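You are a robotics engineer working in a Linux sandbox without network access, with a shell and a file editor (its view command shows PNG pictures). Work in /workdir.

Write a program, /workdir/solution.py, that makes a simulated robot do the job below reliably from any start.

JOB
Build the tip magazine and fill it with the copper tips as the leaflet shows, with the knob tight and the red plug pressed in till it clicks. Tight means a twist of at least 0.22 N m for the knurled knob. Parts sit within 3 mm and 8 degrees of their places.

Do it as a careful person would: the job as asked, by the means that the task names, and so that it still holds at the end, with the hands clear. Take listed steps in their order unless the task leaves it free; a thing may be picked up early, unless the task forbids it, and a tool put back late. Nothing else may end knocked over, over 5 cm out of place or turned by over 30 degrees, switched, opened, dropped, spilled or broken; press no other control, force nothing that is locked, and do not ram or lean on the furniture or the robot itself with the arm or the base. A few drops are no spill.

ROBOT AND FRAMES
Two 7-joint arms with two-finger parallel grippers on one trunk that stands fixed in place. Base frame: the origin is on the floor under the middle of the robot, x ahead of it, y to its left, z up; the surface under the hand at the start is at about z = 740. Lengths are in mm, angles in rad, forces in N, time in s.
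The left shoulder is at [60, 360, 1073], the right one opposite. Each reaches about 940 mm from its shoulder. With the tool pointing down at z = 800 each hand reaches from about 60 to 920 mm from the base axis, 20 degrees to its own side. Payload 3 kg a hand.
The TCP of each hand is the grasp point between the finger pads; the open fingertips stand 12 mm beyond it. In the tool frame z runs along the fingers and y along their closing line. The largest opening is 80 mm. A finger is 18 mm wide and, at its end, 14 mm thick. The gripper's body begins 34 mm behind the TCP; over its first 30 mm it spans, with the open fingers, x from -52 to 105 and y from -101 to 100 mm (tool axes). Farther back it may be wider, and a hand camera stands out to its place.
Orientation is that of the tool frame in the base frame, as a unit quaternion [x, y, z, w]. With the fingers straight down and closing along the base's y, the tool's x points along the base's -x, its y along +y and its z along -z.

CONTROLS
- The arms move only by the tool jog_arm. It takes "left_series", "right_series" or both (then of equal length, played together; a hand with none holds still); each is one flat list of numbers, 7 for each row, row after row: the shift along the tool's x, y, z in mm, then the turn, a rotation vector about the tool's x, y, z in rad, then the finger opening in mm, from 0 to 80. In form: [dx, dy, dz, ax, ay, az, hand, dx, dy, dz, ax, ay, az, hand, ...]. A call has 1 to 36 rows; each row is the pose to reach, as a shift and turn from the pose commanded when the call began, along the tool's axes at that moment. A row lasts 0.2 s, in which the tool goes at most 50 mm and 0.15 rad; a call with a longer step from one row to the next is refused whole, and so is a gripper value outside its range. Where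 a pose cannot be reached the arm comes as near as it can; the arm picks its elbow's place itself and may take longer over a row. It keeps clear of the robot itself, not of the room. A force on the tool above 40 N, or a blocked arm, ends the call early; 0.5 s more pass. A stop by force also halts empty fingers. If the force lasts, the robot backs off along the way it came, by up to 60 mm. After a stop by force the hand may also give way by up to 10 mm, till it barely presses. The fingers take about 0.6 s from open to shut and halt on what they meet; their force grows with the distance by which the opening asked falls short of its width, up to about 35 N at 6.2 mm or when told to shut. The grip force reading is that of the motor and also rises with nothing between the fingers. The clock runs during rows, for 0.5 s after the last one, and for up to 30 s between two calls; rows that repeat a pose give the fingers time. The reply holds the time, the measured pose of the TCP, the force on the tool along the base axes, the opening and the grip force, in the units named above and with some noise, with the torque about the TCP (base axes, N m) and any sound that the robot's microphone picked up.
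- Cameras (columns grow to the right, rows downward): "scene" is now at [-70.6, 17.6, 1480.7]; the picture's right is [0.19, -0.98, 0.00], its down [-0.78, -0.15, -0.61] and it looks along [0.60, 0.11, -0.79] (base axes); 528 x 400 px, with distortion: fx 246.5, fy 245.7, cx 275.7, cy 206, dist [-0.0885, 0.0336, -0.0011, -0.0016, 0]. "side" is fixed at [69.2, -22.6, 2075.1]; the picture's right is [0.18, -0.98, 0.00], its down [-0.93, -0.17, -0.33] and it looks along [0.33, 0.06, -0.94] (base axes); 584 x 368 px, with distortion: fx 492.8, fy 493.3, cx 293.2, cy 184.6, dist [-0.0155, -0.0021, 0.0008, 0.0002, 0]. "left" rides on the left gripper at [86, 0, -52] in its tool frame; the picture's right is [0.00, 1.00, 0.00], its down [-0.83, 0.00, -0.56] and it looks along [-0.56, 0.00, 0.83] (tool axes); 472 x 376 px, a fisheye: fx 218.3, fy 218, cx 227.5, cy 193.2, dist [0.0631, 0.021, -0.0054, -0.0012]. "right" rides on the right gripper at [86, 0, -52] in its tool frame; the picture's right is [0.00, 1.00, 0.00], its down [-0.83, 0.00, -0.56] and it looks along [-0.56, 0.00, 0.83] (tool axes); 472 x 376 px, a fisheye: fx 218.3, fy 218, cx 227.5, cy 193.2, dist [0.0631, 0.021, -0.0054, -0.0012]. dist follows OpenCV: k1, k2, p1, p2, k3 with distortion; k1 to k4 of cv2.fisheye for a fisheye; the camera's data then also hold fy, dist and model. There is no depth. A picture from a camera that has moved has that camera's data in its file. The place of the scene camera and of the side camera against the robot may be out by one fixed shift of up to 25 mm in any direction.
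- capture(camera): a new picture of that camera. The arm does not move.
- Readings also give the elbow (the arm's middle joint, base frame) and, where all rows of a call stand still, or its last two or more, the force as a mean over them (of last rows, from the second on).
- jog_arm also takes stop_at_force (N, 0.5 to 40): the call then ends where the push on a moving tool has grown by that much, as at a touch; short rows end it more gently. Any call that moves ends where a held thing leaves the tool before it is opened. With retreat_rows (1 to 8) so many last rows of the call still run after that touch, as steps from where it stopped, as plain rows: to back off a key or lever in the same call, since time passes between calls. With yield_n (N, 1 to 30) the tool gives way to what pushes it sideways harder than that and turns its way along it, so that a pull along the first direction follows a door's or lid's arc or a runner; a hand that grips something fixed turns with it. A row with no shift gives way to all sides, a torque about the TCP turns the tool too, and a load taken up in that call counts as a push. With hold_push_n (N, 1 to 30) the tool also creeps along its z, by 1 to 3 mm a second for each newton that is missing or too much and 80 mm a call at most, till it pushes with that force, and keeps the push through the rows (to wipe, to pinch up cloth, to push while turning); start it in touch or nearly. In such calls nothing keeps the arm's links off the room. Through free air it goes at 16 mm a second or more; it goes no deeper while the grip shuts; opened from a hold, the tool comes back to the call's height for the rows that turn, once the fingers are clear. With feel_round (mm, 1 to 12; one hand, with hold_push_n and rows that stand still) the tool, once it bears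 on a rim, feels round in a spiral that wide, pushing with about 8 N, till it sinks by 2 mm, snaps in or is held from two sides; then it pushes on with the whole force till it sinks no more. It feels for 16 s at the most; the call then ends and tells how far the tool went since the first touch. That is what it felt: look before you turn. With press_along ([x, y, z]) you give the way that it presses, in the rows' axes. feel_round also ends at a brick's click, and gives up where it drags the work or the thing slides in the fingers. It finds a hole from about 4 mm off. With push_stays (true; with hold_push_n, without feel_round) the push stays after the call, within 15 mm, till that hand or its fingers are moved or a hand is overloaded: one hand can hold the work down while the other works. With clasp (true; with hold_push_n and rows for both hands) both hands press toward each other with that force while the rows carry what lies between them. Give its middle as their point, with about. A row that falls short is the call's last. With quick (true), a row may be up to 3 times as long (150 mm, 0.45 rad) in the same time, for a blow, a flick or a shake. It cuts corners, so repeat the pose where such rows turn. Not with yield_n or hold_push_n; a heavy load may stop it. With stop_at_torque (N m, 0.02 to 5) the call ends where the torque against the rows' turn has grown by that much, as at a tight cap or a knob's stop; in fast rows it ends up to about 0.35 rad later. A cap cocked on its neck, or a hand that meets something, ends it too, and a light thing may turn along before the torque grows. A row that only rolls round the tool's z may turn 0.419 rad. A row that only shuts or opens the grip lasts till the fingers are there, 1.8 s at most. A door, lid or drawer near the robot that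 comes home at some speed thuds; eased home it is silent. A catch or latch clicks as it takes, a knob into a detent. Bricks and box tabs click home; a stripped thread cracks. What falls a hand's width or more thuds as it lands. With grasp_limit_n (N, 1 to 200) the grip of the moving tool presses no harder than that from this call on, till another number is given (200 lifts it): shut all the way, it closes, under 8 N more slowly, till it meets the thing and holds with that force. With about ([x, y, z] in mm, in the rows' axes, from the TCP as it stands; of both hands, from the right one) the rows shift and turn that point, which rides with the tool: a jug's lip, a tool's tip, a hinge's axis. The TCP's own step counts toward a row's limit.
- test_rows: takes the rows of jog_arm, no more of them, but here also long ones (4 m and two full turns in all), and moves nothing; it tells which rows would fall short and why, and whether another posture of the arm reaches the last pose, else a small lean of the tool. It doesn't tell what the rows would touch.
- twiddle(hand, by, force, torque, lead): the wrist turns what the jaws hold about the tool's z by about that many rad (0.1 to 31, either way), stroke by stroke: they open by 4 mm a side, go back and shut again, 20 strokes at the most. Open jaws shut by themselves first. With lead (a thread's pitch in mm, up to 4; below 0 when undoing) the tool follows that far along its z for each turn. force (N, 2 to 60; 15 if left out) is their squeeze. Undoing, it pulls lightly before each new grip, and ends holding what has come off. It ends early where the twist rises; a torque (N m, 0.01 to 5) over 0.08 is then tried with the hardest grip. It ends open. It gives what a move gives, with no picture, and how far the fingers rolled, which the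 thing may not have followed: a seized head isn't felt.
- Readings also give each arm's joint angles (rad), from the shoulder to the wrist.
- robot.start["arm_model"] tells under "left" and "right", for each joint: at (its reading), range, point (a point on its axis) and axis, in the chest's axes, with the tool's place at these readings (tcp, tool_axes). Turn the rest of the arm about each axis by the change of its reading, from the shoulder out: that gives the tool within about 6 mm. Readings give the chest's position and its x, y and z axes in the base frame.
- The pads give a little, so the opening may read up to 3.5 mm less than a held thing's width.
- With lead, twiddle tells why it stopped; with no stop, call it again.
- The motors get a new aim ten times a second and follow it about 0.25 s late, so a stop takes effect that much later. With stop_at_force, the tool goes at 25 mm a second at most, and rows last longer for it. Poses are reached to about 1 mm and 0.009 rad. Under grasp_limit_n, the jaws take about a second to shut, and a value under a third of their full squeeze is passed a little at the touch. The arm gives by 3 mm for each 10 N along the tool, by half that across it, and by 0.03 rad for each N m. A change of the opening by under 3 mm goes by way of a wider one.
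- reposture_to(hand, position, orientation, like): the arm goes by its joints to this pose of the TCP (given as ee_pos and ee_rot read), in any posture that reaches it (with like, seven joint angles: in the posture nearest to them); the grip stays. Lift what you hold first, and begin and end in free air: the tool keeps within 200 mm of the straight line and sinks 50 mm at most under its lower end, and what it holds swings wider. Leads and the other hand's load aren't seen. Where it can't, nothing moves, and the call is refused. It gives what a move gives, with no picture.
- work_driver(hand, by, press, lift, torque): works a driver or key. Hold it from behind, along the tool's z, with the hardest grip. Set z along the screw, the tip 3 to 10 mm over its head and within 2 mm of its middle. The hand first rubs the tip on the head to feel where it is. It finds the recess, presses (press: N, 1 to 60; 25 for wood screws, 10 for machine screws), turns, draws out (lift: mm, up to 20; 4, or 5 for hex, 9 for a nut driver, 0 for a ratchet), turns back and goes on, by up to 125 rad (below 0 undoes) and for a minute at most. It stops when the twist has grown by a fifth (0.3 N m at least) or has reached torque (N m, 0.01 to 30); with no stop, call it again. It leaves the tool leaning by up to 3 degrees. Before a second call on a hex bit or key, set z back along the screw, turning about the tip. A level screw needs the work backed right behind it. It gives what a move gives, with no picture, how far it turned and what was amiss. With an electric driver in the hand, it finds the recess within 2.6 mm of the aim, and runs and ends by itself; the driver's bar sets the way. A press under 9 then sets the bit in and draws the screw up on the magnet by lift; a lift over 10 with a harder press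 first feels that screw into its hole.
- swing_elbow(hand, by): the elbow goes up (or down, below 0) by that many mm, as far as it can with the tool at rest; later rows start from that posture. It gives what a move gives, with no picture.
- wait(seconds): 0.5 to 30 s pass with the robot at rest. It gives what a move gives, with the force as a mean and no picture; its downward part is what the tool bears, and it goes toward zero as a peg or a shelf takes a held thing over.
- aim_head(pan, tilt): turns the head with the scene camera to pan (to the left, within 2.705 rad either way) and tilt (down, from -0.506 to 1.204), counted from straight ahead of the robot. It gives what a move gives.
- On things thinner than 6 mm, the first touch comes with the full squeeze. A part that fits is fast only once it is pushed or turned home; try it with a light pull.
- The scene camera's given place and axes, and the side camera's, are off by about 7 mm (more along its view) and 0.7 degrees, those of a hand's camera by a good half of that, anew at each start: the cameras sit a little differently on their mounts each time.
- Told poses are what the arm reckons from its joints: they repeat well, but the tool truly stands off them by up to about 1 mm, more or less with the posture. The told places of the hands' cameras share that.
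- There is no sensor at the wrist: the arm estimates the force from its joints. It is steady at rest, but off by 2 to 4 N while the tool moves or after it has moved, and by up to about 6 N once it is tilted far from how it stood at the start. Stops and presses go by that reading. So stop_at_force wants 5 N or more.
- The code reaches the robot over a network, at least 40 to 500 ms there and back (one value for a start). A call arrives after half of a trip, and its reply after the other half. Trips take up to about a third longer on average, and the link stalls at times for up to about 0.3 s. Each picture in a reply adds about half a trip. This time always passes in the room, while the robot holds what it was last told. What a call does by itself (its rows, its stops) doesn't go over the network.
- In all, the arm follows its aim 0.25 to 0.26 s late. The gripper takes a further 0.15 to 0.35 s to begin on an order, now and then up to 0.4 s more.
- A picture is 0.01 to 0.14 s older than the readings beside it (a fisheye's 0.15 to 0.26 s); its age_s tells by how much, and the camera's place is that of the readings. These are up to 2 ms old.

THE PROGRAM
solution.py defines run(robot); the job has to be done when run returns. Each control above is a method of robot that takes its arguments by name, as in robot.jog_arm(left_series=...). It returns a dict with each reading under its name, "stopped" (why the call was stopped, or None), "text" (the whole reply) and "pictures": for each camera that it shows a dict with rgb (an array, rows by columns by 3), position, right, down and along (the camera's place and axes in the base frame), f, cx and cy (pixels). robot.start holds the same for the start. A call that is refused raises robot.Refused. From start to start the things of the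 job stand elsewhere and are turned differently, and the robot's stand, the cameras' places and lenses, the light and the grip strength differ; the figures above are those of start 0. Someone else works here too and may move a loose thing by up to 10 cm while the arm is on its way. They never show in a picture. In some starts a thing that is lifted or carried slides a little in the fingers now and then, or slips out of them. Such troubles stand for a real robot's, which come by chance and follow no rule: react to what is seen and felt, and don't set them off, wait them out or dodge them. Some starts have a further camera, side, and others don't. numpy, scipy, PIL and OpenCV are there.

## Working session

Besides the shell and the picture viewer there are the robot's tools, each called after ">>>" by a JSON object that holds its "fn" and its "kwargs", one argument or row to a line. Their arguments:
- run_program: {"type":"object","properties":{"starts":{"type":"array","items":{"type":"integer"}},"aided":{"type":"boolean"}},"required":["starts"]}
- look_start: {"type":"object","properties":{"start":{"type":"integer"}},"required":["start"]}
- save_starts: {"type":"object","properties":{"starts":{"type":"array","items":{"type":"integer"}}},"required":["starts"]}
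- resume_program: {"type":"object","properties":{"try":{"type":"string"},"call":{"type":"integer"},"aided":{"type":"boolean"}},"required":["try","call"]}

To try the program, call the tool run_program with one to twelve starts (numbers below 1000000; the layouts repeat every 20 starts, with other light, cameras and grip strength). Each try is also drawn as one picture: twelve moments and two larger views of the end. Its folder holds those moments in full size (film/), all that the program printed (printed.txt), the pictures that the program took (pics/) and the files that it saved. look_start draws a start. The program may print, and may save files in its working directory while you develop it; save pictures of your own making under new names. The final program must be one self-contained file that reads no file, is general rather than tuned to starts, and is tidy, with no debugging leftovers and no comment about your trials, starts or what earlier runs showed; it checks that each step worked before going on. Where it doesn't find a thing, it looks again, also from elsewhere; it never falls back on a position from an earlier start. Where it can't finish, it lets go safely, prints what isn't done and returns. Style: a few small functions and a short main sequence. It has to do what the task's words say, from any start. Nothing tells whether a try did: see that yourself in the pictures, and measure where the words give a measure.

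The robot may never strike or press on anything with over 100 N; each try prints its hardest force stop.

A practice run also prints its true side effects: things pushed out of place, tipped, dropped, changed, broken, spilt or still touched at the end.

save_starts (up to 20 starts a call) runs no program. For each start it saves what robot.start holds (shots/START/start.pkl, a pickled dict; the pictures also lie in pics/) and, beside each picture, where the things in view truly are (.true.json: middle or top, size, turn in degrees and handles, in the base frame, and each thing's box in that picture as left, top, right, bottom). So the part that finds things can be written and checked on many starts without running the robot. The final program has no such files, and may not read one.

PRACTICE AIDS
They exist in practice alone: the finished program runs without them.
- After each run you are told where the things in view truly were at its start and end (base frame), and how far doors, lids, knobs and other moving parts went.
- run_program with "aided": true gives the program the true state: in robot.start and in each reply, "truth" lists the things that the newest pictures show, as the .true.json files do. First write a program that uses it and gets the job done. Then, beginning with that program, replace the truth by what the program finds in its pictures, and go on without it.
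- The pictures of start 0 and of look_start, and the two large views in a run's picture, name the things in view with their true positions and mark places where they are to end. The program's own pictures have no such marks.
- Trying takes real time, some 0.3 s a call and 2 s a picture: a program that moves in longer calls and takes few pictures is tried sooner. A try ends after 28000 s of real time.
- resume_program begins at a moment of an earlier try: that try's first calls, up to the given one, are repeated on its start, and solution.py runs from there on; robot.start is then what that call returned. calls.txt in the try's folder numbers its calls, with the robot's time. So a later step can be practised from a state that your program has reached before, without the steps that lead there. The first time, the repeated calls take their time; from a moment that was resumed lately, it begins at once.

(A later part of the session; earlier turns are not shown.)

```bash
cd /workdir && cat src/a_geom.py src/b_vision.py
```

```text
"""Builds the tip magazine: bush, drum, four large and four small tips, cover, knob, plug.

Poses are 4 x 4 matrices in the base frame, in mm. A part's frame lies in the middle of its
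underside with z along its axis; the plate's frame lies at the foot of the spindle with x toward
the guide post. Everything is measured by fitting outlines to the hand cameras' pictures.
"""
import re
from contextlib import suppress
from dataclasses import dataclass
from functools import cached_property
from itertools import product

import cv2
import numpy as np
from numpy.linalg import inv, norm
from scipy import fft, ndimage
from scipy.spatial import KDTree
from scipy.spatial.transform import Rotation

TABLE = 740.0
DEG = np.pi / 180


class Trouble(Exception):
    """A step did not work."""


# ---------------------------------------------------------------- poses

def shift(x=0.0, y=0.0, z=0.0):
    pose = np.eye(4)
    pose[:3, 3] = x, y, z
    return pose


def turn(x=0.0, y=0.0, z=0.0):
    pose = np.eye(4)
    pose[:3, :3] = cv2.Rodrigues(np.array([x, y, z], float))[0]
    return pose


def apply(pose, points):
    return np.asarray(points) @ pose[:3, :3].T + pose[:3, 3]


def nudged(pose, by, frame=None):
    """The pose shifted by by[:3] and turned by by[3:6]: in a frame, or about itself in base axes."""
    frame = shift(*pose[:3, 3]) if frame is None else frame
    return frame @ shift(*by[:3]) @ turn(*by[3:6]) @ inv(frame) @ pose


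def rotvec(pose):
    return Rotation.from_matrix(pose[:3, :3]).as_rotvec()


def wrap(angle, period=2 * np.pi):
    return (angle + period / 2) % period - period / 2


def bearing(vector):
    return np.arctan2(vector[1], vector[0])


def tilt(pose):
    return np.arccos(np.clip(pose[2, 2], -1, 1))


def apart(a, b):
    """The level distance between two poses."""
    return norm(a[:2, 3] - b[:2, 3])


def raised(pose, height):
    """The pose, at least this high above the table."""
    return shift(z=max(0, TABLE + height - pose[2, 3])) @ pose


def tool_pose(point, yaw=0.0, lean=0.0):
    """Fingers down at point, the camera looking along yaw; lean tips the hand away from it."""
    return shift(*point) @ turn(z=yaw) @ turn(y=np.pi + lean)


# ---------------------------------------------------------------- shapes

def circle(x, y, z, radius, count):
    """Points on a level circle and the tangents there."""
    a = (np.arange(count) + 0.5) * 2 * np.pi / count
    c, s, zero = np.cos(a), np.sin(a), np.zeros(count)
    return np.c_[x + radius * c, y + radius * s, zero + z], np.c_[-s, c, zero]


def segment(start, end, count):
    """Points on a straight edge and the tangents there."""
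    way = np.subtract(end, start, dtype=float)
    points = start + np.linspace(0.08, 0.92, count)[:, None] * way
    return points, np.tile(way / norm(way), (count, 1))


def dome(radius, rounding, eye):
    """Points on the outline that a tube's rounded lower end shows to an eye, and the tangents there."""
    centres, tangents = circle(0, 0, rounding, radius - rounding, 20)
    normals = np.cross(tangents, eye - centres)
    normals *= -np.sign(normals[:, 2:] + 1e-9) / norm(normals, axis=1, keepdims=True)
    tangents = np.cross(normals, eye - centres) / norm(eye)
    outer = (normals * centres)[:, :2].sum(1) > 0
    return (centres + rounding * normals)[outer], tangents[outer]


@dataclass(eq=False)
class Shape:
    """Upright tubes (x, y, outer radius, bore radius, bottom, top) and straight edges."""
    name: str
    colour: str
    tubes: list
    lines: tuple = ()
    grip_z: float = 0.0        # height of the TCP when the first tube is gripped from above
    entry: float = 0.0         # how far above its seat it begins to go on or in
    rests: tuple = ((0, 0),)   # the (yaw, tilt), in degrees, in which it may lie on the table
    domed: bool = False        # whether the first tube is rounded off below, down to z = 0

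    @property
    def width(self):
        return 2 * self.tubes[0][2]

    @property
    def radius(self):
        return max(tube[2] for tube in self.tubes)

    @property
    def height(self):
        return max((tube[5] for tube in self.tubes), default=0)

    @property
    def flat(self):
        return self.radius > 1.5 * self.height

    def outline(self, eye):
        """Points and tangents of the edges that an eye at this place can see."""
        curves = [segment(a, b, 24) for a, b in self.lines]
        for x, y, outer, bore, bottom, top in self.tubes:
            count = 20 if outer < 30 else 70
            for z in (top, bottom) if top - bottom > 3 else (top if eye[2] > top else bottom,):
                curves.append(dome(outer, z, eye) if self.domed and z == bottom else circle(x, y, z, outer, count))
            if bore and (eye[2] > top or eye[2] < bottom and not self.domed):
                curves.append(circle(x, y, np.clip(eye[2], bottom, top), bore, count))
            if top - bottom > 8:
                toward = eye[:2] - (x, y)
                for side in (-1, 1):
                    a = bearing(toward) + side * np.arccos(outer / max(outer, norm(toward)))
                    at = x + outer * np.cos(a), y + outer * np.sin(a)
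                    curves.append(segment((*at, bottom), (*at, top), 7))
        points, tangents = (np.vstack(c) for c in zip(*curves))
        seen = ~self.hides(points, eye)
        return points[seen], tangents[seen]

    def hides(self, points, eye, margin=-0.25):
        """Which points lie behind the tubes for this eye."""
        x, y, outer, _, bottom, top = np.array(self.tubes, float).T[:, :, None]
        way = eye - points + 1e-9
        ends = (np.stack([bottom - margin, top + margin]) - points[:, 2]) / way[:, 2]
        enter, leave = np.clip(np.sort(ends, axis=0), 0, 1)
        dx, dy = points[:, 0] - x, points[:, 1] - y
        t = np.clip(-(dx * way[:, 0] + dy * way[:, 1]) / (way[:, :2] ** 2).sum(1), enter, leave)
        inside = np.hypot(dx + t * way[:, 0], dy + t * way[:, 1]) < outer + margin
        return (inside & (leave > enter) & (top > bottom)).any(0)

    @cached_property
    def pieces(self):
        """Points all over each tube, and over the face between the first two straight edges."""
        pieces = []
        for x, y, outer, _, bottom, top in self.tubes:
            rings = [(z, outer) for z in np.linspace(top, bottom, 2 + int((top - bottom) / 10))]
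            rings += [(0.3 * bottom, outer - 0.3 * bottom), (0, outer - bottom)] * self.domed
            pieces.append(np.vstack([circle(x, y, z, r, int(8 + 2 * r))[0] for z, r in rings]))
        if self.lines:
            face = np.linspace(*(np.linspace(a, b, 71) for a, b in self.lines[:2]), 71)
            face += 0.015 * (face - face.mean((0, 1)))
            pieces.append(np.vstack([*face[::2, ::2], face[0], face[-1], face[:, 0], face[:, -1]]))
        return pieces

    @cached_property
    def cloud(self):
        return np.vstack(self.pieces)


def pocket(index):
    """The seat of a tip in the drum; even ones are large."""
    return turn(z=index * np.pi / 4) @ shift(43, 0, 6)


def rectangle(x0, x1, half_width, z0, z1):
    a, b, c, d = ((x, y, z) for x, z in ((x0, z0), (x1, z1)) for y in (-half_width, half_width))
    return (a, b), (c, d), (a, c), (b, d)


def turned(step, tilted=0, within=360):
    return tuple((yaw, tilted) for yaw in range(0, within, step))


PLATE_TOP = 14.0
EITHER_END = ((0, 0), (0, 180))
PLATE = Shape('base plate', None,
              [(0, 0, 4.9, 0, 0, 51), (0, 0, 4, 0, 51, 64.5), (76, 0, 6.7, 0, 0, 36.5),
               (76, 0, 3.8, 0, 36.5, 46), (-16.5, -16.5, 3.9, 0, 0, 7.5)]
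              + [(x, y, 6.3, 0, 1.5, 1.5) for x, y in product((-61, 81), (-76, 76))],
              rectangle(-72.7, 92.7, 87.7, 0.4, 0.4))
RACK = Shape('rack', None,
             [(x, y, 9.5 + x / 21, 0, 18, 18) for x, y in product((-21, 21), (-63, -21, 21, 63))],
             rectangle(-41, 41, 84, 18, 18))
LEAFLET = Shape('leaflet', 'white', [], rectangle(0, 190, 210, 0, 265))
BUSH = Shape('bronze bush', 'bronze', [(0, 0, 8.85, 5.3, 0.5, 36)],
             grip_z=35, entry=64, rests=((0, 0),) + turned(30, 90, 180))
DRUM = Shape('drum', 'blue',
             [(0, 0, 15, 9.5, 6, 32), (0, 0, 57.8, 0, 0, 6)]
             + [(*pocket(i)[:2, 3], 12.8, 10.3, 6, 19.8) for i in (0, 2, 4, 6)]
             + [(*pocket(i)[:2, 3], 10.8, 8.3, 6, 19.8) for i in (1, 3, 5, 7)]
             + [(x, y, 4.3, 0, 6, 6) for x, y in product((-16.6, 16.6), repeat=2)],
             grip_z=33.5, entry=64, rests=turned(10, within=90))
LARGE = Shape('large tip', 'copper', [(0, 0, 9.8, 7.2, 7.9, 27.3)],
              grip_z=28, entry=14, rests=EITHER_END + turned(30, 90) + turned(60, 26), domed=True)
SMALL = Shape('small tip', 'copper', [(0, 0, 7.8, 5.6, 7, 25.3)],
              grip_z=28, entry=14, rests=EITHER_END + turned(30, 90) + turned(60, 26), domed=True)
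COVER = Shape('cover', 'amber',
              [(0, 0, 13.8, 6, 4, 16), (0, 0, 60, 0, 1, 4), (-43, 0, 11.8, 0, 4, 4),
               (76, 0, 4.4, 0, 4, 4)],
              (((44, -38.8, 4), (80.5, -10, 4)), ((44, 38.8, 4), (80.5, 10, 4))),
              grip_z=18, entry=28, rests=turned(12))
KNOB = Shape('knob', None, [(0, 0, 17, 4.3, 5.8, 19), (0, 0, 8.9, 4.3, 0.3, 5.8)],
             grip_z=17, entry=13, rests=EITHER_END + turned(30, 90))
PLUG = Shape('red plug', 'red',
             [(0, 0, 7.9, 0, 8.5, 20.6), (0, 0, 15, 0, 5, 6.8), (0, 0, 12.2, 0, 0.5, 5)],
             grip_z=22, entry=5, rests=EITHER_END + turned(30, 117))


@dataclass(eq=False)
class Thing:
    shape: Shape
    pose: np.ndarray
    quality: float = 0.0       # how well the pictures bear it out, from 0 to 1
    inspected: bool = False    # whether it was seen from so near that its size is certain

    @property
    def cloud(self):
        return apply(self.pose, self.shape.cloud)

    @property
    def middle(self):
        return apply(self.pose, (0, 0, self.shape.height / 2))

    @property
    def foot(self):
        """The point under its middle, at the height of its lowest point."""
        return np.r_[self.middle[:2], min(self.cloud[:, 2].min(), self.pose[2, 3])]

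    @property
    def on_table(self):
        return self.foot[2] < TABLE + 4 and not (self.shape.flat and tilt(self.pose) > 4 * DEG)

    @property
    def upright(self):
        return tilt(self.pose) < (60 if self.shape.flat else 30) * DEG

    @property
    def lying(self):
        return not self.upright and tilt(self.pose) < 150 * DEG

    @property
    def least_quality(self):
        """The quality from which on it counts as seen; among other things it is partly hidden."""
        return (0.3 if self.on_table else 0.25) if self.shape.colour else 0.5


def hand_boxes(opening):
    """The hand as boxes (low corner, high corner) in the tool frame, fingers and body first."""
    boxes = []
    for side in (-1, 1):
        for half, inner, outer, back, front in ((9, 0, 14, -9, 12), (10, 0, 20, -20, -9),
                                                (10.5, 8, 26, -34, -20)):
            ys = sorted(side * (opening / 2 + y) for y in (inner, outer))
            boxes.append([(-half, ys[0], back), (half, ys[1], front)])
    return np.array(boxes + [[(-22, -102, -100), (22, 102, -34)], [(-53, -20, -90), (0, 20, -45)],
                             [(0, -17, -100), (98, 17, -44)], [(0, -17, -100), (110, 17, -52)],
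                             [(-60, -85, -220), (60, 85, -112)]])


# ---------------------------------------------------------------- pictures

# How far a fit may shift (x, y, z) and turn (about x, y, z) what it fits.
SLIDING = np.array([20, 20, 0.02, 1e-5, 1e-5, 0.3])
LEVEL = np.array([5, 5, 0.7, 1e-5, 1e-5, 0.1])
ANYHOW = np.array([10, 10, 6, 0.2, 0.2, 0.3])
IN_FINGERS = np.array([1, 0.7, 2, 0.02, 0.1, 0.04])
MOUNT_PLAY = np.array([5, 5, 5, 0.01, 0.01, 0.01])
# Least and greatest hue, saturation and brightness, with the table taken as a grey of brightness 1.
COLOURS = {'red': ((-18, 0.35, 0.15), (10, 1, 9)), 'copper': ((10, 0.3, 0.12), (29, 1, 9)),
           'amber': ((28, 0.25, 0.3), (40, 0.68, 9)), 'bronze': ((34, 0.52, 0.12), (58, 1, 9)),
           'blue': ((200, 0.35, 0.12), (240, 1, 9)), 'white': ((-60, 0, 1.45), (300, 0.25, 9))}


def sample(image, pixels, interpolation=cv2.INTER_LINEAR):
    return cv2.remap(image, pixels.astype(np.float32), None, interpolation)


class View:
    """A picture of a hand's fisheye camera, with where it was taken from."""

    def __init__(self, picture, tool, opening, mount):
        self.lens, self.tool, self.opening, self.mount = picture, tool, opening, mount
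        self.image = cv2.GaussianBlur(np.asarray(picture['rgb'], np.float32), (0, 0), 0.7)
        self.told = np.eye(4)
        self.told[:3] = np.transpose([picture[k] for k in ('right', 'down', 'along', 'position')])

    @property
    def pose(self):
        return self.told @ shift(*self.mount[:3]) @ turn(*self.mount[3:])

    @property
    def eye(self):
        return self.pose[:3, 3]

    @cached_property
    def hsv(self):
        middle = self.image[20:250:3, 60:410:3].reshape(-1, 3) + 1
        grey = np.median(middle / middle.mean(1, keepdims=True), 0) * np.median(middle.mean(1))
        hsv = cv2.cvtColor(self.image / grey, cv2.COLOR_RGB2HSV)
        hsv[..., 0] = (hsv[..., 0] + 60) % 360 - 60
        return hsv

    @cached_property
    def masks(self):
        """The pixels of each colour, and under None those of no colour."""
        masks = {colour: cv2.inRange(self.hsv, *np.array(limits, float)) // 255 for colour, limits in COLOURS.items()}
        return {**masks, None: 1 - np.max(list(masks.values()), 0)}

    def pixels(self, points):
        x, y, z = np.moveaxis(apply(inv(self.pose), points), -1, 0)
        off_axis = np.hypot(x, y) + 1e-9
        angle = np.minimum(np.arctan2(off_axis, z), 1.5)
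        scale = angle * np.polyval([*self.lens['dist'][3::-1], 1], angle ** 2) / off_axis
        return np.stack([self.lens['f'] * x * scale + self.lens['cx'] - 0.5,
                         self.lens['fy'] * y * scale + self.lens['cy'] - 0.5], -1)

    def frames(self, pixels):
        """Which pixels lie well inside the picture and its image circle."""
        rows, columns = self.image.shape[:2]
        u, v = pixels[..., 0], pixels[..., 1]
        lit = np.hypot(u - self.lens['cx'], v - self.lens['cy']) < 1.12 * self.lens['f']
        return lit & (u > 3) & (u < columns - 4) & (v > 3) & (v < rows - 4)

    def sees(self, points, others=()):
        """Which points are in the picture and hidden neither by the hand nor by the others."""
        eye, local = apply(inv(self.tool), self.eye), apply(inv(self.tool), points)
        ends = (hand_boxes(self.opening)[:7, :, None] - local) / (eye - local + 1e-9)
        behind_hand = np.maximum(ends.min(1).max(2), 0.03) < np.minimum(ends.max(1).min(2), 1)
        seen = self.frames(self.pixels(points)) & ~behind_hand.any(0)
        for other in others:
            back = inv(other.pose)
            seen &= ~other.shape.hides(apply(back, points), apply(back, self.eye), 0.8)
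        return seen

    @cached_property
    def open_sight(self):
        """1 where the picture shows the room, 0 on the hand and outside the image circle."""
        sight = self.frames(np.indices(self.image.shape[1::-1]).T).astype(np.uint8, order='C')
        for low, high in hand_boxes(self.opening)[:7]:
            cuts = np.linspace(low[1] - 1, high[1] + 1, 2 + int((high[1] - low[1]) / 20))
            for ys in zip(cuts, cuts[1:]):
                box = list(product((low[0] - 1, high[0] + 1), ys, (low[2] - 1, high[2] + 1)))
                cv2.fillConvexPoly(sight, self.hull(apply(self.tool, box)), 0, shift=3)
        return sight

    def hull(self, points):
        return cv2.convexHull(np.round(self.pixels(points) * 8).astype(np.int32))

    def silhouette(self, thing):
        body = np.zeros_like(self.open_sight)
        for piece in thing.shape.pieces:
            cv2.fillConvexPoly(body, self.hull(apply(thing.pose, piece)), 1, shift=3)
        return body

    def patch(self, colour, others=()):
        """The pixels of a colour, less those that the others of that colour account for."""
        patch = self.masks[colour] & self.open_sight
        for other in others:
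            if colour and other.shape.colour == colour and self.frames(self.pixels(other.middle)):
                patch &= 1 - cv2.dilate(self.silhouette(other), None)
        return patch

    def overlap(self, thing, patch):
        """How well the thing's silhouette agrees with the patch near it, from 0 to 1."""
        body = self.silhouette(thing)
        common = np.count_nonzero(body & patch)
        if not thing.shape.colour:
            return min(1, 1.4 * common / (np.count_nonzero(body & self.open_sight) + 1))
        return common / (np.count_nonzero(body & self.open_sight | patch & cv2.dilate(body, np.ones((13, 13)))) + 1)

    def belies(self, thing):
        """Whether the end of a tip that faces the camera looks like its other end: a bore is deep red."""
        eye = apply(inv(thing.pose), self.eye)
        facing = eye[2] / norm(eye)
        if not thing.shape.domed or norm(eye) > 300 or abs(facing) < 0.45 or facing > 0.85:
            return False
        end = apply(thing.pose, circle(0, 0, thing.shape.height * (facing > 0), 3.6, 16)[0])
        hue, saturation, _ = sample(self.hsv, self.pixels(end)[None])[0].T
        return (np.mean((hue < 17) & (saturation > 0.7)) > 0.2) != (facing > 0)

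    def edges(self, thing, span, others=()):
        """For each visible outline point: itself, the nearest edge's pixel, normal and weight."""
        points, tangents = thing.shape.outline(apply(inv(thing.pose), self.eye))
        seen = self.sees(apply(thing.pose, points), others)
        points, tangents = points[seen], tangents[seen]
        if not len(points):
            return points, np.zeros((0, 2)), np.zeros((0, 2)), np.zeros(0)
        at = self.pixels(apply(thing.pose, points))
        along = self.pixels(apply(thing.pose, points + 0.1 * tangents)) - at
        normals = along[:, ::-1] * (-1, 1) / (norm(along, axis=1, keepdims=True) + 1e-12)
        steps = np.arange(-span - 0.75, span + 0.76, 0.25)
        colours = sample(self.image, at[:, None] + steps[:, None] * normals[:, None], cv2.INTER_CUBIC)
        slope = norm(colours[:, 4:] - colours[:, :-4], axis=2)
        before, here, after = slope[:, :-2], slope[:, 1:-1], slope[:, 2:]
        offsets = steps[3:-3] + 0.125 * (before - after) / np.minimum(before - 2 * here + after, -1e-3)
        contrast = np.maximum(here - 2, 0) / (colours[:, 3:-3].mean(2) + 25)
        contrast *= (here > before) & (here >= after)
        best = np.arange(len(at)), (contrast * np.exp(-(steps[3:-3] / span) ** 2)).argmax(1)
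        offset = np.clip(offsets[best], -span, span)
        return points, at + offset[:, None] * normals, normals, np.minimum(contrast[best] / 0.1, 1)


def misfits(thing, views, matches):
    """How many pixels each outline point lies off its edge."""
    return np.concatenate([((view.pixels(apply(thing.pose, points)) - at) * normals).sum(1)
                           for view, (points, at, normals, _) in zip(views, matches)])


def settle(thing, views, adjust, slack, spans, others=()):
    """Finds the values for adjust() that lay the outline on the edges; returns each point's support."""
    values = np.zeros(len(slack))

    def errors(trial):
        adjust(trial)
        return misfits(thing, views, matches)

    for span in spans:
        matches = [view.edges(thing, span, others) for view in views]
        strength = np.concatenate([match[3] for match in matches])
        error = errors(values)
        slopes = np.transpose([(errors(values + step) - error) / 1e-3
                               for step in np.diag(slack) * 1e-3])
        step = np.zeros(len(slack))
        for _ in range(4):
            weighted = slopes.T * strength / (1 + (3 * (error + slopes @ step) / span) ** 2)
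            step = -np.linalg.solve(weighted @ slopes + np.eye(len(slack)),
                                    weighted @ error + values / slack)
        values += step * slack
        error = errors(values)
    return strength * np.exp(-error ** 2)


def share(support):
    """How much of an outline was found, from 0 to 1."""
    return support.sum() / max(len(support), 20)


def fit(thing, views, slack, spans=(5, 3, 2, 2), others=(), frame=None):
    """Moves the thing, within about slack, to where the views show it."""
    start = thing.pose

    def adjust(values):
        thing.pose = nudged(start, values, frame)

    return settle(thing, views, adjust, slack, spans, others)


def fit_mount(plate, views):
    """Fits the plate and, with it, how the camera of these views sits on its hand."""
    start, mount = plate.pose, views[0].mount
    before = mount.copy()

    def adjust(values):
        plate.pose = nudged(start, values)
        mount[:] = before + values[6:]

    return settle(plate, views, adjust, np.r_[SLIDING, MOUNT_PLAY], (12, 9, 6, 4, 3, 2, 2))
```

```bash
cd /workdir && cat src/c_find.py src/d_hand.py
```

```text
# ---------------------------------------------------------------- finding things

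WORKSPACE = (220, 1100, -560, 640)
CELL = 2.0


def grid(area, height):
    """Points above the table, over an area given as (x from, x to, y from, y to)."""
    x, y = np.mgrid[area[0]:area[1]:CELL, area[2]:area[3]:CELL]
    return np.stack([x, y, np.full_like(x, TABLE + height)], -1)


def around(point, ahead, aside):
    return point[0] - ahead, point[0] + ahead, point[1] - aside, point[1] + aside


def blur(chart, sigma):
    return ndimage.gaussian_filter(chart, sigma / CELL)


def peaks(chart, least, spacing):
    """The cells where a chart has a local top over least, highest first."""
    tops = chart >= ndimage.maximum_filter(chart, int(spacing / CELL) * 2 + 1)
    cells = []
    for cell in sorted(np.argwhere(tops & (chart > least)), key=lambda c: -chart[tuple(c)]):
        if all(norm(cell - other) > spacing / CELL for other in cells):
            cells.append(tuple(cell))
    return cells


def chart_of(views, points, read):
    """The mean of read(view, pixels) on a grid, the nearer views counting more."""
    total, weights = 0, 1e-3
    for view in views:
        pixels = view.pixels(points)
        weight = sample(view.open_sight, pixels) * (250 / norm(points - view.eye, axis=2)) ** 3
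        total, weights = total + weight * read(view, pixels), weights + weight
    return total / weights


def colour_chart(views, points, colour, others=()):
    return chart_of(views, points, lambda view, pixels: sample(view.patch(colour, others), pixels))


def edge_directions(view, pixels):
    """Edges as complex numbers: twice the normal's angle, with a length that nears 1 when clear."""
    light = np.log(sample(view.image[..., 0], pixels) + 20)
    slope = ndimage.sobel(light, 0) + 1j * ndimage.sobel(light, 1)
    return slope ** 2 / (abs(slope) ** 2 + 0.1)


def match_template(chart, points, template, values, yaws, spin):
    """Where a template of valued points agrees best with a chart, as poses, best first."""
    spectrum, found = fft.fft2(chart.astype(np.complex64)), []
    for yaw in yaws:
        kernel = np.zeros(chart.shape, np.complex64)
        cells = np.round(apply(turn(z=yaw), template)[:, :2] / CELL).astype(int)
        np.add.at(kernel, tuple((cells % chart.shape).T), values * np.exp(1j * spin * yaw))
        votes = fft.ifft2(spectrum * fft.fft2(kernel).conj()).real
        for cell in peaks(votes, 0.5 * votes.max(), 20)[:12]:
            found.append((votes[cell], shift(*points[cell][:2], TABLE) @ turn(z=yaw)))
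    return [pose for _, pose in sorted(found, key=lambda pair: -pair[0])]


def match_face(shape, views, area, face, lift=0.0, yaws=(0,)):
    """Likely poses of an upright shape, by the edges of its face at that height."""
    points = grid(area, face + lift)
    template, tangents = shape.outline(np.array([0, 0, 1e4]))
    level = (abs(template[:, 2] - face) < 1) & (tangents[:, 2] == 0)
    values = -(tangents[level, 0] + 1j * tangents[level, 1]) ** 2
    chart = blur(chart_of(views, points, edge_directions), 1.2)
    return [shift(z=lift) @ pose for pose in match_template(chart, points, template[level], values, yaws, 2)]


def nearest_views(views, point, count=3, others=()):
    """The nearest of the views that look down on the place round a point."""
    showing = [view for view in views if (view.eye - point)[2] > 0.38 * norm(view.eye - point)
               and view.sees(circle(*point, 14, 10)[0], others).sum() > 6]
    return sorted(showing, key=lambda view: norm(view.eye - point))[:count]


def find_fixture(shape, views, face, lift=0.0):
    """The base plate or the rack, or None."""
    found = [(0.5, None)]
    for pose in match_face(shape, views, WORKSPACE, face, lift, np.arange(-90, 90, 2) * DEG)[:6]:
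        near = nearest_views(views, pose[:3, 3])
        middle = np.mean(shape.lines, (0, 1))
        for flip in (np.eye(4), shift(2 * middle[0]) @ turn(z=np.pi)) if near else ():
            thing = Thing(shape, pose @ flip)
            found.append((share(fit(thing, near, SLIDING + (0, 0, 6, 0, 0, 0))), thing))
    return max(found, key=lambda pair: pair[0])[1]


def find_leaflet(views):
    """The leaflet, by the long white edge on which it stands."""
    points = grid(WORKSPACE, 4)
    template = np.array(list(product(range(-15, 16, 3), range(-240, 241, 3), [0])))
    values = np.where((template[:, 0] > 0) & (abs(template[:, 1]) < 210), 1.0, -0.6)
    chart = colour_chart(views, points, 'white')
    return Thing(LEAFLET, match_template(chart, points, template, values, np.arange(-50, 50, 2) * DEG, 0)[0])


def poised(shape, middle, yaw, tilted):
    return Thing(shape, shift(*middle) @ turn(z=yaw) @ turn(y=tilted) @ shift(z=-shape.height / 2))


def resting(shape, point, yaw, tilted):
    """A part that rests on a level surface with its middle over a point of it."""
    return poised(shape, point - poised(shape, (0, 0, 0), yaw, tilted).foot, yaw, tilted)


def alike(shape):
    return (LARGE, SMALL) if shape.domed else (shape,)


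def guesses_at(shapes, point):
    """Every way in which a part of one of these shapes may rest on a point."""
    return [resting(shape, point, yaw * DEG, tilted * DEG) for shape in shapes for yaw, tilted in shape.rests]


def identify(guesses, views, others=(), slack=SLIDING):
    """Fits the guesses to the views and returns the one that they bear out best."""
    patches = [(view, view.patch(guesses[0].shape.colour, others)) for view in views]

    def weigh(thing, spans):
        support = fit(thing, views, slack, spans, others)
        overlap = np.mean([view.overlap(thing, patch) / (1 + view.belies(thing)) for view, patch in patches])
        thing.quality = share(support) * overlap
        return (support * overlap - 0.7 * thing.least_quality).sum()

    best = max(sorted(guesses, key=lambda thing: -weigh(thing, (7, 5, 3)))[:4],
               key=lambda thing: weigh(thing, (3, 2, 2)))
    if best.shape is BUSH and tilt(best.pose) > 120 * DEG:
        best.pose = best.pose @ shift(z=BUSH.height) @ turn(y=np.pi)
    return best


def mould(thing, views, others):
    """The pose near the thing's at which its silhouette agrees best with the patches of its colour."""
    pose, patches = thing.pose, [(view, view.patch(thing.shape.colour, others)) for view in views]
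    for size, way in product((12, 12, 12, 8, 8, 5, 5, 3, 2), np.diag([1, 1, 1, 0.02, 0.02, 0.1])):
        pose = max((nudged(pose, sign * size * way) for sign in (0, 1, -1)),
                   key=lambda trial: sum(view.overlap(Thing(thing.shape, trial), patch) for view, patch in patches))
    return pose


def leaning_guesses(shapes, middle, views, others):
    """Ways in which a part with its middle near a point may lie on, or lean against, other things."""
    if shapes[0].flat:
        pose = mould(poised(shapes[0], middle, 0, 0), views, others)
        return [Thing(shapes[0], pose @ turn(z=yaw * DEG)) for yaw, _ in shapes[0].rests]
    return [poised(shape, middle, yaw * DEG, tilted * DEG) for shape in shapes
            for yaw, tilted in EITHER_END + turned(45, 45) + turned(45, 90) + turned(45, 135)]


def find_parts(shapes, views, area, others, floor=0.0):
    """What looks like one of these shapes and rests about floor above the table."""
    shape = shapes[0]
    if shape.colour:
        points = grid(area, floor + 0.4 * shape.height)
        disc = cv2.getStructuringElement(cv2.MORPH_ELLIPSE, (round(shape.radius / CELL) * 2 + 1,) * 2)
        chart = cv2.filter2D(colour_chart(views, points, shape.colour, others), -1, disc / disc.sum())
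        places = [points[cell] for cell in peaks(blur(chart, 3), 0.25, 1.3 * shape.radius)[:20]]
    else:
        places = [pose[:3, 3] + (0, 0, 8) for pose in match_face(shape, views, area, shape.height, floor)]
    found = []
    for place in places:
        close = [other for other in others if norm(other.middle - place) < 130]
        if near := nearest_views(views, place + (0, 0, 8), others=close):
            guesses = leaning_guesses(shapes, place, near, close) if floor else guesses_at(shapes, (*place[:2], TABLE))
            found.append(identify(guesses, near, close, ANYHOW if floor else SLIDING))
    return found


# ---------------------------------------------------------------- hands

REACH = 785.0   # from the shoulder, with the fingers down
ARM_PLAY = np.array([0.7, 0.7, 0.7, 0.006, 0.006, 0.006])


class Hand:
    """One arm with its gripper and camera."""

    def __init__(self, robot, side):
        self.robot, self.side, self.reply = robot, side, robot.start
        self.sign = 1 if side == 'left' else -1
        self.shoulder = np.add(robot.start['chest position'], robot.start['arm_model'][side]['point'][0])
        self.aim, self.opening = self.pose, 80.0
        self.mount = np.zeros(6)
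        self.held = None   # the part in the fingers, with its pose in the tool frame
        self.heard = ''
        self.barred = []   # poses that did not work, each with a radius

    def read(self, name):
        return np.array(self.reply[f'{self.side}_{name}'], float)

    @property
    def pose(self):
        return shift(*self.read('ee_pos')) @ turn(*Rotation.from_quat(self.read('ee_rot')).as_rotvec())

    @property
    def load(self):
        """The held part as a thing in the room."""
        return Thing(self.held.shape, self.pose @ self.held.pose)

    @property
    def swivel(self):
        """How far the upper arm is turned about itself, which grows from move to move."""
        return abs(self.read('joint angles')[2])

    def outward(self, pose):
        return bearing(pose[:3, 3] - self.shoulder)

    def coordinates(self, pose):
        """Place, yaw, lean and roll, with the yaw counted within the wrist's range."""
        yaw, lean, roll = Rotation.from_matrix((pose @ turn(y=-np.pi))[:3, :3]).as_euler('ZYX')
        middle = self.outward(pose) - self.sign * np.pi / 4
        return np.r_[pose[:3, 3], middle + wrap(yaw - middle), lean, roll]

    def twist(self, pose):
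        """How far the wrist is turned at this pose: 1 at the most, which is less for a leaning hand."""
        yaw, lean, roll = (self.coordinates(pose)[3:] - (self.outward(pose), 0, 0)) / DEG
        sideways = abs(lean * np.sin(yaw * DEG))
        return max(abs(yaw + self.sign * 45) / (145 - sideways), sideways / (20 if lean > 35 else 40), abs(roll) / 15)

    def strain(self, pose):
        """How near the arm is to its limits at this pose: under 1 it reaches it with the elbow up."""
        x, y, z = apply(inv(pose), self.shoulder)
        to_shoulder = np.hypot(x, y) - 88, z + 207
        stretch = norm(to_shoulder)
        bend = np.arccos(min(1, (stretch ** 2 + 393 ** 2 - 327 ** 2) / (2 * 393 * stretch))) - bearing(to_shoulder)
        return max(abs(stretch - 475) / 235, bend / (105 * DEG), self.twist(pose))

    def is_barred(self, pose):
        return any(apart(pose, bar) < radius and norm(rotvec(inv(bar) @ pose)) < 25 * DEG
                   for bar, radius in self.barred)

    def do(self, control, aim=None, **arguments):
        """Calls a control that should end at aim; returns whether it ran to its end."""
        try:
            self.reply = getattr(self.robot, control)(**arguments)
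        except self.robot.Refused as refusal:
            raise Trouble(f'a move was refused ({refusal})') from refusal
        whole = not self.reply['stopped'] and 'out of reach' not in self.reply['text']
        self.aim = self.pose
        self.heard += str(self.reply.get('heard', ''))
        if self.held and self.read('grip_width') < 5:
            self.held = None
            raise Trouble('a part slipped out of the fingers')
        if whole and aim is not None:
            lag = np.r_[(aim - self.pose)[:3, 3], rotvec(aim @ inv(self.pose))]
            self.aim = nudged(self.pose, 0.85 * np.clip(lag, -ARM_PLAY, ARM_PLAY))
        return whole

    def path(self, start, goals, step):
        """The rows' poses from the start through the goals."""
        path = [self.coordinates(start)]
        for goal in goals:
            way = self.coordinates(goal) - path[-1]
            count = int(max(norm(way[:3]) / step, np.abs(way[3:]).sum() / 0.14)) + 1
            path += [path[-1] + way * (k + 1) / count for k in range(count)]
        return [shift(*c[:3]) @ turn(z=c[3]) @ turn(y=c[4]) @ turn(x=c[5]) @ turn(y=np.pi) for c in path[1:]]

    def move(self, *goals, opening=None, step=45.0, rest=0, **options):
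        """Goes through the goals by step mm a row, then rests; returns whether nothing stopped it."""
        self.opening = self.opening if opening is None else float(opening)
        path = self.path(self.aim, goals, step)
        path += (path[-1:] or [self.aim]) * rest
        for first in range(0, len(path), 36):
            piece = path[first:first + 36]
            rows = [[*row[:3, 3], *rotvec(row), self.opening] for row in inv(self.aim) @ piece]
            if not self.do('jog_arm', piece[-1], **{f'{self.side}_series': np.ravel(rows).tolist()}, **options):
                return False
        return True

    def unwind(self, allowed, height):
        """Brings the elbow back up, with the empty hand at a safe height; returns whether that was needed."""
        if self.held or self.swivel < allowed:
            return False
        self.move(raised(self.aim, height))
        outward, yaw = self.sign * self.outward(self.pose), self.sign * self.coordinates(self.pose)[3]
        if self.pose[2, 3] > TABLE + height - 10:
            self.do('reposture_to', hand=self.side, like=[-outward, 0, 0, 2.5, 0, 0.85, yaw - outward],
                    position=self.read('ee_pos').tolist(), orientation=self.read('ee_rot').tolist())
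        return True

    def look(self):
        picture = self.robot.capture(camera=self.side)['pictures'][self.side]
        return View(picture, self.pose, float(self.read('grip_width')), self.mount)
```

```bash
cd /workdir && cat src/e_bench.py src/f_plan.py
```

```text
# ---------------------------------------------------------------- the bench

ORDER = [BUSH, DRUM] + [LARGE] * 4 + [SMALL] * 4 + [COVER, KNOB, PLUG]
FLOORS = (8, 18, 34, 54, 72)   # heights above the table at which a fallen part may come to rest


class Bench:
    """The two hands and all that is known to be on the bench."""

    def __init__(self, robot):
        self.hands = [Hand(robot, 'left'), Hand(robot, 'right')]
        self.fixed, self.built, self.loose = [], [], []
        self.clues = []   # points near which a missing part may be

    def hands_by_nearness(self, point):
        return sorted(self.hands, key=lambda hand: norm(point - hand.shoulder))

    def things(self, but=None):
        return [thing for thing in self.fixed + self.built + self.loose if thing is not but]

    def the(self, shape):
        return next(thing for thing in self.things() if thing.shape is shape)

    def near(self, thing):
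        return [other for other in self.things(thing) if other.shape.tubes and apart(other.pose, thing.pose) < 130]

    def cloud(self, but=None):
        return np.vstack([thing.cloud for thing in self.things(but)])

    def missing(self, *shapes):
        """How many parts of these shapes are not accounted for."""
        return sum(shape in shapes for shape in ORDER) - sum(thing.shape in shapes for thing in self.things())

    def candidates(self, shape):
        """The loose parts of this shape, or else those that may yet turn out to be."""
        return ([part for part in self.loose if part.shape is shape]
                or [part for part in self.loose if part.shape in alike(shape) and not part.inspected])

    def forget(self, *points):
        """Gives up what is known of the loose parts near these points, to look for them again."""
        self.clues = [point for k, point in enumerate(points) if not k or norm((point - points[0])[:2]) > 100]
        self.loose = [part for part in self.loose if norm((part.middle - points)[:, :2], axis=1).min() > 60]


def clearance(pose, boxes, points):
    """How far the boxes, given in the frame of the pose, stay from the points."""
    local = apply(inv(pose), points[norm(points - apply(pose, (0, 0, -70)), axis=1) < 190])[:, None]
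    return np.maximum(boxes[:, 0] - local, local - boxes[:, 1]).max(2).min(initial=99)


def headroom(pose):
    """How far the lowest corner of the hand is above the table."""
    return (hand_boxes(20) * pose[2, :3]).min(1).sum(1).min() + pose[2, 3] - TABLE


def park(hand):
    """Takes the hand aside and brings its elbow up."""
    home = tool_pose((400, hand.sign * 540, TABLE + 260))
    if apart(hand.aim, home) > 20 and hand.move(raised(hand.aim, 200), home):
        hand.unwind(0.3, 260)


def detour(bench, hand, goal):
    """Poses that lead a held tip round the drum, since one that falls in between the pockets is hard to get out."""
    centre, radius = bench.the(PLATE).pose, 82
    if not (hand.held and hand.held.shape.domed) or apart(hand.aim, goal) < 20:
        return []
    start, end = (bearing((pose - centre)[:, 3]) for pose in (hand.aim, goal))
    lead_in, lead_out = (np.arccos(min(1, radius / apart(pose, centre))) for pose in (hand.aim, goal))
    sweep = wrap(end - start)
    angles = end - np.sign(sweep) * np.arange(lead_out, max(abs(sweep) - lead_in, 1e-6), 15 * DEG)[::-1]
    poses = [shift(*(centre - goal)[:2, 3]) @ shift(radius * np.cos(a), radius * np.sin(a)) @ goal for a in angles]
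    return [pose for pose in poses if hand.strain(raised(pose, 120)) < 1]


def route(bench, hand, goal):
    """The poses that lead up, across just above everything and down to the goal."""
    points, boxes = bench.cloud(), hand_boxes(hand.read('grip_width'))
    if hand.held:
        boxes = np.vstack([boxes, [[hand.held.cloud.min(0), hand.held.cloud.max(0)]]])
    for height in range(70, 340, 15):
        up, *via, over = (raised(pose, height) for pose in (hand.aim, *detour(bench, hand, goal), goal))
        if all(clearance(pose, boxes, points) > 18 for pose in hand.path(up, [*via, over], 20)):
            break
    return up, up, *via, over, over, goal


def travel(bench, hand, goal, opening=None):
    """Takes the hand to the goal, with the other hand out of the way."""
    def go():
        return hand.move(*route(bench, hand, goal), opening=opening, step=22 if hand.held else 45, rest=2)

    park(next(other for other in bench.hands if other is not hand))
    hand.unwind(1.4, 330)
    arrived = go()
    if not (go() if hand.unwind(1.4, 330) else arrived):
        hand.barred.append((goal, 20))
        raise Trouble('the hand was stopped on its way')


def is_borne(bench, thing):
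    """Whether there is another thing on which the part can lie or lean."""
    points = bench.cloud(but=bench.the(LEAFLET))
    under = points[norm(points[:, :2] - thing.middle[:2], axis=1) < 17 + thing.shape.radius]
    return TABLE - 4 < thing.foot[2] < under[:, 2].max(initial=0) + 4


def clashes(thing, other, loose):
    """Whether what seems to be a part is in the other's place; a loose one may have been knocked away."""
    if loose and thing.shape.colour not in (None, other.shape.colour) and thing.quality > 0.5:
        return False
    if thing.on_table and norm(other.cloud[:, :2] - thing.middle[:2], axis=1).min() < 5:
        return True
    least = max(13, other.shape.radius) if thing.on_table else 28 if loose else 13
    return norm(other.middle - thing.middle) < least and not {other.shape, thing.shape} <= {PLATE, BUSH, DRUM, COVER}


def is_room_for(bench, thing):
    """Whether a part can be where it seems to be: before the leaflet and in no other thing."""
    x, y, _ = apply(inv(bench.the(LEAFLET).pose), thing.middle)
    if x > -5 and abs(y) < 210 + x / 2:
        return False
    return not any(clashes(thing, other, other in bench.loose) for other in bench.near(thing))


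def sightings(bench, shapes, views, clue):
    """What looks like a missing part of these shapes: on the table, or on other things near the clue."""
    shapes = [shape for shape in shapes if bench.missing(shape) > 0]
    others = bench.things(but=bench.the(LEAFLET))
    found = find_parts(shapes, views, around(bench.the(PLATE).middle, 370, 620), others)
    for floor in () if clue is None else FLOORS:
        leaning = find_parts(shapes, views, around(clue, 200, 200), others, floor)
        found += [thing for thing in leaning if is_borne(bench, thing)]
    return sorted(found, key=lambda thing: -thing.quality * (1.15 if abs(thing.foot[2] - TABLE) < 0.1 else 1))


def take_stock(bench, views, clue=None):
    """Enters the missing parts that the views show; returns the places of what was not made out."""
    doubtful = []
    for shapes in ((DRUM,), (COVER,), (BUSH,), (LARGE, SMALL), (PLUG,), (KNOB,)):
        for thing in sightings(bench, shapes, views, clue) if bench.missing(*shapes) else ():
            if bench.missing(*shapes) and is_room_for(bench, thing):
                if thing.quality > thing.least_quality:
                    bench.loose.append(thing)
                    note('found', thing)
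                else:
                    doubtful.append(thing.middle)
    note('stock', [s.name for s in set(ORDER) if bench.missing(s)])
    return doubtful


def look_over(bench, round_number):
    """Pictures of the whole bench from high up; each round takes them from other places."""
    x, y, yaw, lean = ((520, 230, 0, 20), (430, 240, -80, 0), (620, 260, 40, 0), (600, 230, -150, 0))[round_number]
    views = []
    for hand in sorted(bench.hands, key=lambda hand: hand.sign * hand.aim[1, 3]):
        goal = tool_pose((x, 50 + hand.sign * y, TABLE + 270), hand.sign * yaw * DEG, lean * DEG)
        hand.move(raised(hand.aim, 270), goal, opening=80, rest=2)
        views.append(hand.look())
    return views


def look_around(bench, hand, point, turns=((20, 170), (-80, 170), (-175, 200))):
    """Pictures of a point from several sides, each given as a yaw and a height above the table."""
    way, views = point - hand.shoulder, []
    x, y, _ = hand.shoulder + way * min(1, (REACH - 10) / norm(way[:2]))
    for yaw, height in turns:
        travel(bench, hand, tool_pose((x, y, TABLE + height), bearing(way) + hand.sign * yaw * DEG), 80)
        views.append(hand.look())
    return views


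def search(bench):
    """Looks for the missing parts: closely at the clues, also on top of things, then over the whole bench."""
    views, visited = [], [(0, 0, 0)]
    for round_number in range(4):
        for point in [clue for clue in bench.clues if norm(clue - visited, axis=1).min() > 40][:3]:
            if bench.missing(*ORDER):
                visited.append(point)
                views += look_around(bench, bench.hands_by_nearness(point)[0], point)
                take_stock(bench, views, point)
        bench.clues = []
        if bench.missing(*ORDER):
            views += look_over(bench, round_number)
            bench.clues = take_stock(bench, views)[:2] + [bench.the(PLATE).middle]


def calibrate(bench, hand):
    """Finds how the camera sits on the hand from pictures of the plate, and returns them."""
    plate = bench.the(PLATE)
    views = look_around(bench, hand, plate.pose[:3, 3], ((75, 175), (-5, 135), (-85, 175), (-165, 135), (-165, 215)))
    if share(fit_mount(plate, views)) < 0.5:
        raise Trouble(f'the {hand.side} camera does not show the base plate clearly')
    return views


def survey(bench):
    """Finds the base plate, the things that stand in the way and the loose parts."""
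    views = []
    for round_number in range(4):
        views += look_over(bench, round_number)
        plate = find_fixture(PLATE, views[-1:], 0, PLATE_TOP) or find_fixture(PLATE, views[-2:-1], 0, PLATE_TOP)
        if plate:
            break
    else:
        raise Trouble('the base plate was not found')
    plate.pose[2, 3] = TABLE + PLATE_TOP
    bench.fixed = [plate, find_leaflet(views)]
    for hand in bench.hands:
        travel(bench, hand, tool_pose((700, plate.pose[1, 3] + hand.sign * 280, TABLE + 220), 0, 5 * DEG))
        views += [hand.look()] + calibrate(bench, hand)
    bench.fixed = list(filter(None, (plate, find_leaflet(views), find_fixture(RACK, views, RACK.height))))
    bench.clues = take_stock(bench, views)
    search(bench)


# ---------------------------------------------------------------- planning

GAP = 8.0                         # how much wider than a part the fingers open to take it
FLIP = -30 * DEG, 56 * DEG        # the hand's lean before and after it turns a part over


@dataclass
class Move:
    """A hand takes a part at the grasp and puts it at the goal: on a base, or on the table."""
    hand: Hand
    part: Thing
    grasp: np.ndarray
    goal: np.ndarray
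    base: Thing = None


def seats(bench, shape):
    """The thing on which a part of this shape goes, and the poses that it may take there."""
    if shape.domed:
        base, places = bench.the(DRUM), [pocket(i) for i in range(shape is SMALL, 8, 2)]
    elif shape is PLUG:
        base, places = bench.the(COVER), [shift(-43, 0, -1)]
    else:
        base, places = bench.the(PLATE), [shift(z={COVER: 36, KNOB: 52}.get(shape, 0))]
    taken = [thing.pose for thing in bench.built if thing.shape is shape]
    return base, [base.pose @ place @ turn(z=yaw * DEG) for place in places
                  if all(apart(base.pose @ place, pose) > 10 for pose in taken)
                  for yaw in range(0, 360, {DRUM: 90, COVER: 360}.get(shape, 10))]


def free_spots(bench, part, points):
    """Places on the table with room for the part, the roomiest and nearest first."""
    spots = apply(bench.the(PLATE).pose, list(product(range(-260, 101, 30), range(-450, 451, 30), [-PLATE_TOP])))
    room = KDTree(points[:, :2]).query(spots[:, :2])[0]
    order = np.argsort(0.15 * norm(spots - part.middle, axis=1) - np.minimum(room, 120))
    return spots[order[room[order] > part.shape.radius + 35]]


def width_at(part, grasp):
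    """How wide the part is between the fingers."""
    return part.shape.width if part.upright else np.ptp(apply(inv(grasp), part.cloud)[:, 1])


def grasps(part, lean):
    """The tool poses of this lean at which the part can be gripped."""
    shape, axis = part.shape, bearing(-part.pose[:, 2])
    yaws = np.arange(0, 360, 10) * DEG
    if part.upright and not lean:
        return [part.pose @ tool_pose((0, 0, shape.grip_z), yaw) for yaw in yaws]
    fingertips = apply(part.pose, (0, 0, shape.grip_z - 12)) if part.upright else part.middle - (0, 0, 7)
    fingertips[2] = max(fingertips[2], part.foot[2] + 2.5)
    point, behind = fingertips + (0, 0, 12 * np.cos(lean) + 9 * abs(np.sin(lean))), -4 * (lean > 0)
    if lean == FLIP[0]:
        yaws, behind = ([axis], shape.height / 2 - 2) if part.lying else (yaws, 5)
    elif part.lying:
        yaws = [axis + (quarter + off) * DEG for quarter in range(0, 360, 90) for off in (0, -18, 18)]
    return [tool_pose(point - apply(turn(z=yaw), (behind, 0, 0)), yaw, lean) for yaw in yaws]


def ease(hand, pose, opening, points):
    """How good a pose is for the hand, by the room around it; under 0 it is not possible."""
    if hand.strain(pose) > 1 or hand.strain(raised(pose, 130)) > 1 or hand.is_barred(pose):
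        return -1
    return (min(clearance(pose, hand_boxes(opening), points), 6) - 0.5) * (1.5 - hand.twist(pose) ** 2)


def easy_grasps(hand, part, lean, points):
    """The possible grasps of this lean, the easiest first; in a tight spot they are shallow or off centre."""
    def score(grasp):
        return ease(hand, grasp, width_at(part, grasp) + GAP, points)

    for least, higher, aside in product((1.5, 0), (0, 3, 5.5), (0,) if lean else (0, 5, -5)):
        options = [shift(z=higher) @ grasp @ shift(aside) for grasp in grasps(part, lean)]
        if possible := [grasp for grasp in options if score(grasp) > least]:
            return sorted(possible, key=lambda grasp: -score(grasp) / width_at(part, grasp) ** 3)
    return []


def put_on(spot, held, yaw, lean):
    """The tool's pose when it sets a held part, given in the tool frame, down on a spot."""
    pose = tool_pose(spot, yaw, lean)
    return shift(z=max(TABLE - Thing(held.shape, pose @ held.pose).foot[2], 2.5 - headroom(pose))) @ pose


def seat_move(bench, hand, part, points):
    """Puts an upright part into a seat."""
    base, goals = seats(bench, part.shape)
    goals = [goal for goal in goals if part.upright and norm((goal[:3, 3] - hand.shoulder)[:2]) < REACH]
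    for grasp in easy_grasps(hand, part, 0, points) if goals else ():
        scores = [ease(hand, goal @ inv(part.pose) @ grasp, part.shape.width + 5, points) for goal in goals]
        if max(scores) > 0:
            nearness = [norm(goal[:3, 3] - hand.shoulder) ** -2 for goal in goals]
            return Move(hand, part, grasp, goals[np.argmax(np.multiply(scores, nearness))], base)
    return None


def flip_move(bench, hand, part, points):
    """Turns a part by a right angle: from upside down onto its side, or from there onto its foot."""
    for grasp in () if part.upright else easy_grasps(hand, part, FLIP[0], points)[:1]:
        held = Thing(part.shape, inv(grasp) @ part.pose)
        for spot in free_spots(bench, part, points):
            pose = put_on(spot, held, bearing(spot - hand.shoulder), min(FLIP[1], FLIP[0] + tilt(part.pose)))
            if ease(hand, pose, 60, points) > 6:
                return Move(hand, part, grasp, pose @ held.pose)
    return None


def shift_move(bench, hand, part, points):
    """Takes a part to a spot from which one of the hands can go on; the hand leans to fetch it from afar."""
    for lean in (0, -20 * DEG, 46 * DEG):
        for grasp in easy_grasps(hand, part, lean, points)[:3]:
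            held = Thing(part.shape, inv(grasp) @ part.pose)
            for spot, taker in product(free_spots(bench, part, points), bench.hands):
                by = bearing(spot - hand.shoulder) - hand.outward(grasp)
                if part.lying and lean <= 0:
                    by = bearing(spot - taker.shoulder) - taker.sign * 60 * DEG - bearing(-part.pose[:, 2])
                pose = put_on(spot, held, hand.coordinates(grasp)[3] + by, lean)
                moved = Thing(part.shape, pose @ held.pose)
                if ease(hand, pose, 60, points) > 2.5 and is_handy(bench, taker, moved, points, lean > 0):
                    return Move(hand, part, grasp, moved.pose)
    return None


def is_handy(bench, hand, part, points, fetched):
    """Whether the hand can go on with a part there, also if it comes to lie a little off."""
    distance = norm((part.middle - hand.shoulder)[:2])
    if part.upright:
        return distance < REACH - 40 and seat_move(bench, hand, part, points)
    return 400 < distance < 700 and (fetched or flip_move(bench, hand, part, points))


def plan(bench, parts, hands=None):
    """The next move toward getting one of the parts into its seat; any that lies on another thing goes first."""
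    def urgency(part):
        return part.on_table, not part.upright, min(norm(part.middle - hand.shoulder) for hand in bench.hands)

    for part in sorted(parts, key=urgency):
        for kind, hand in product((seat_move, flip_move, shift_move), hands or bench.hands_by_nearness(part.middle)):
            if move := kind(bench, hand, part, bench.cloud(but=part)):
                note('plan', kind.__name__, hand.side, part, '->', move.goal[:3, 3])
                return move
    return None
```

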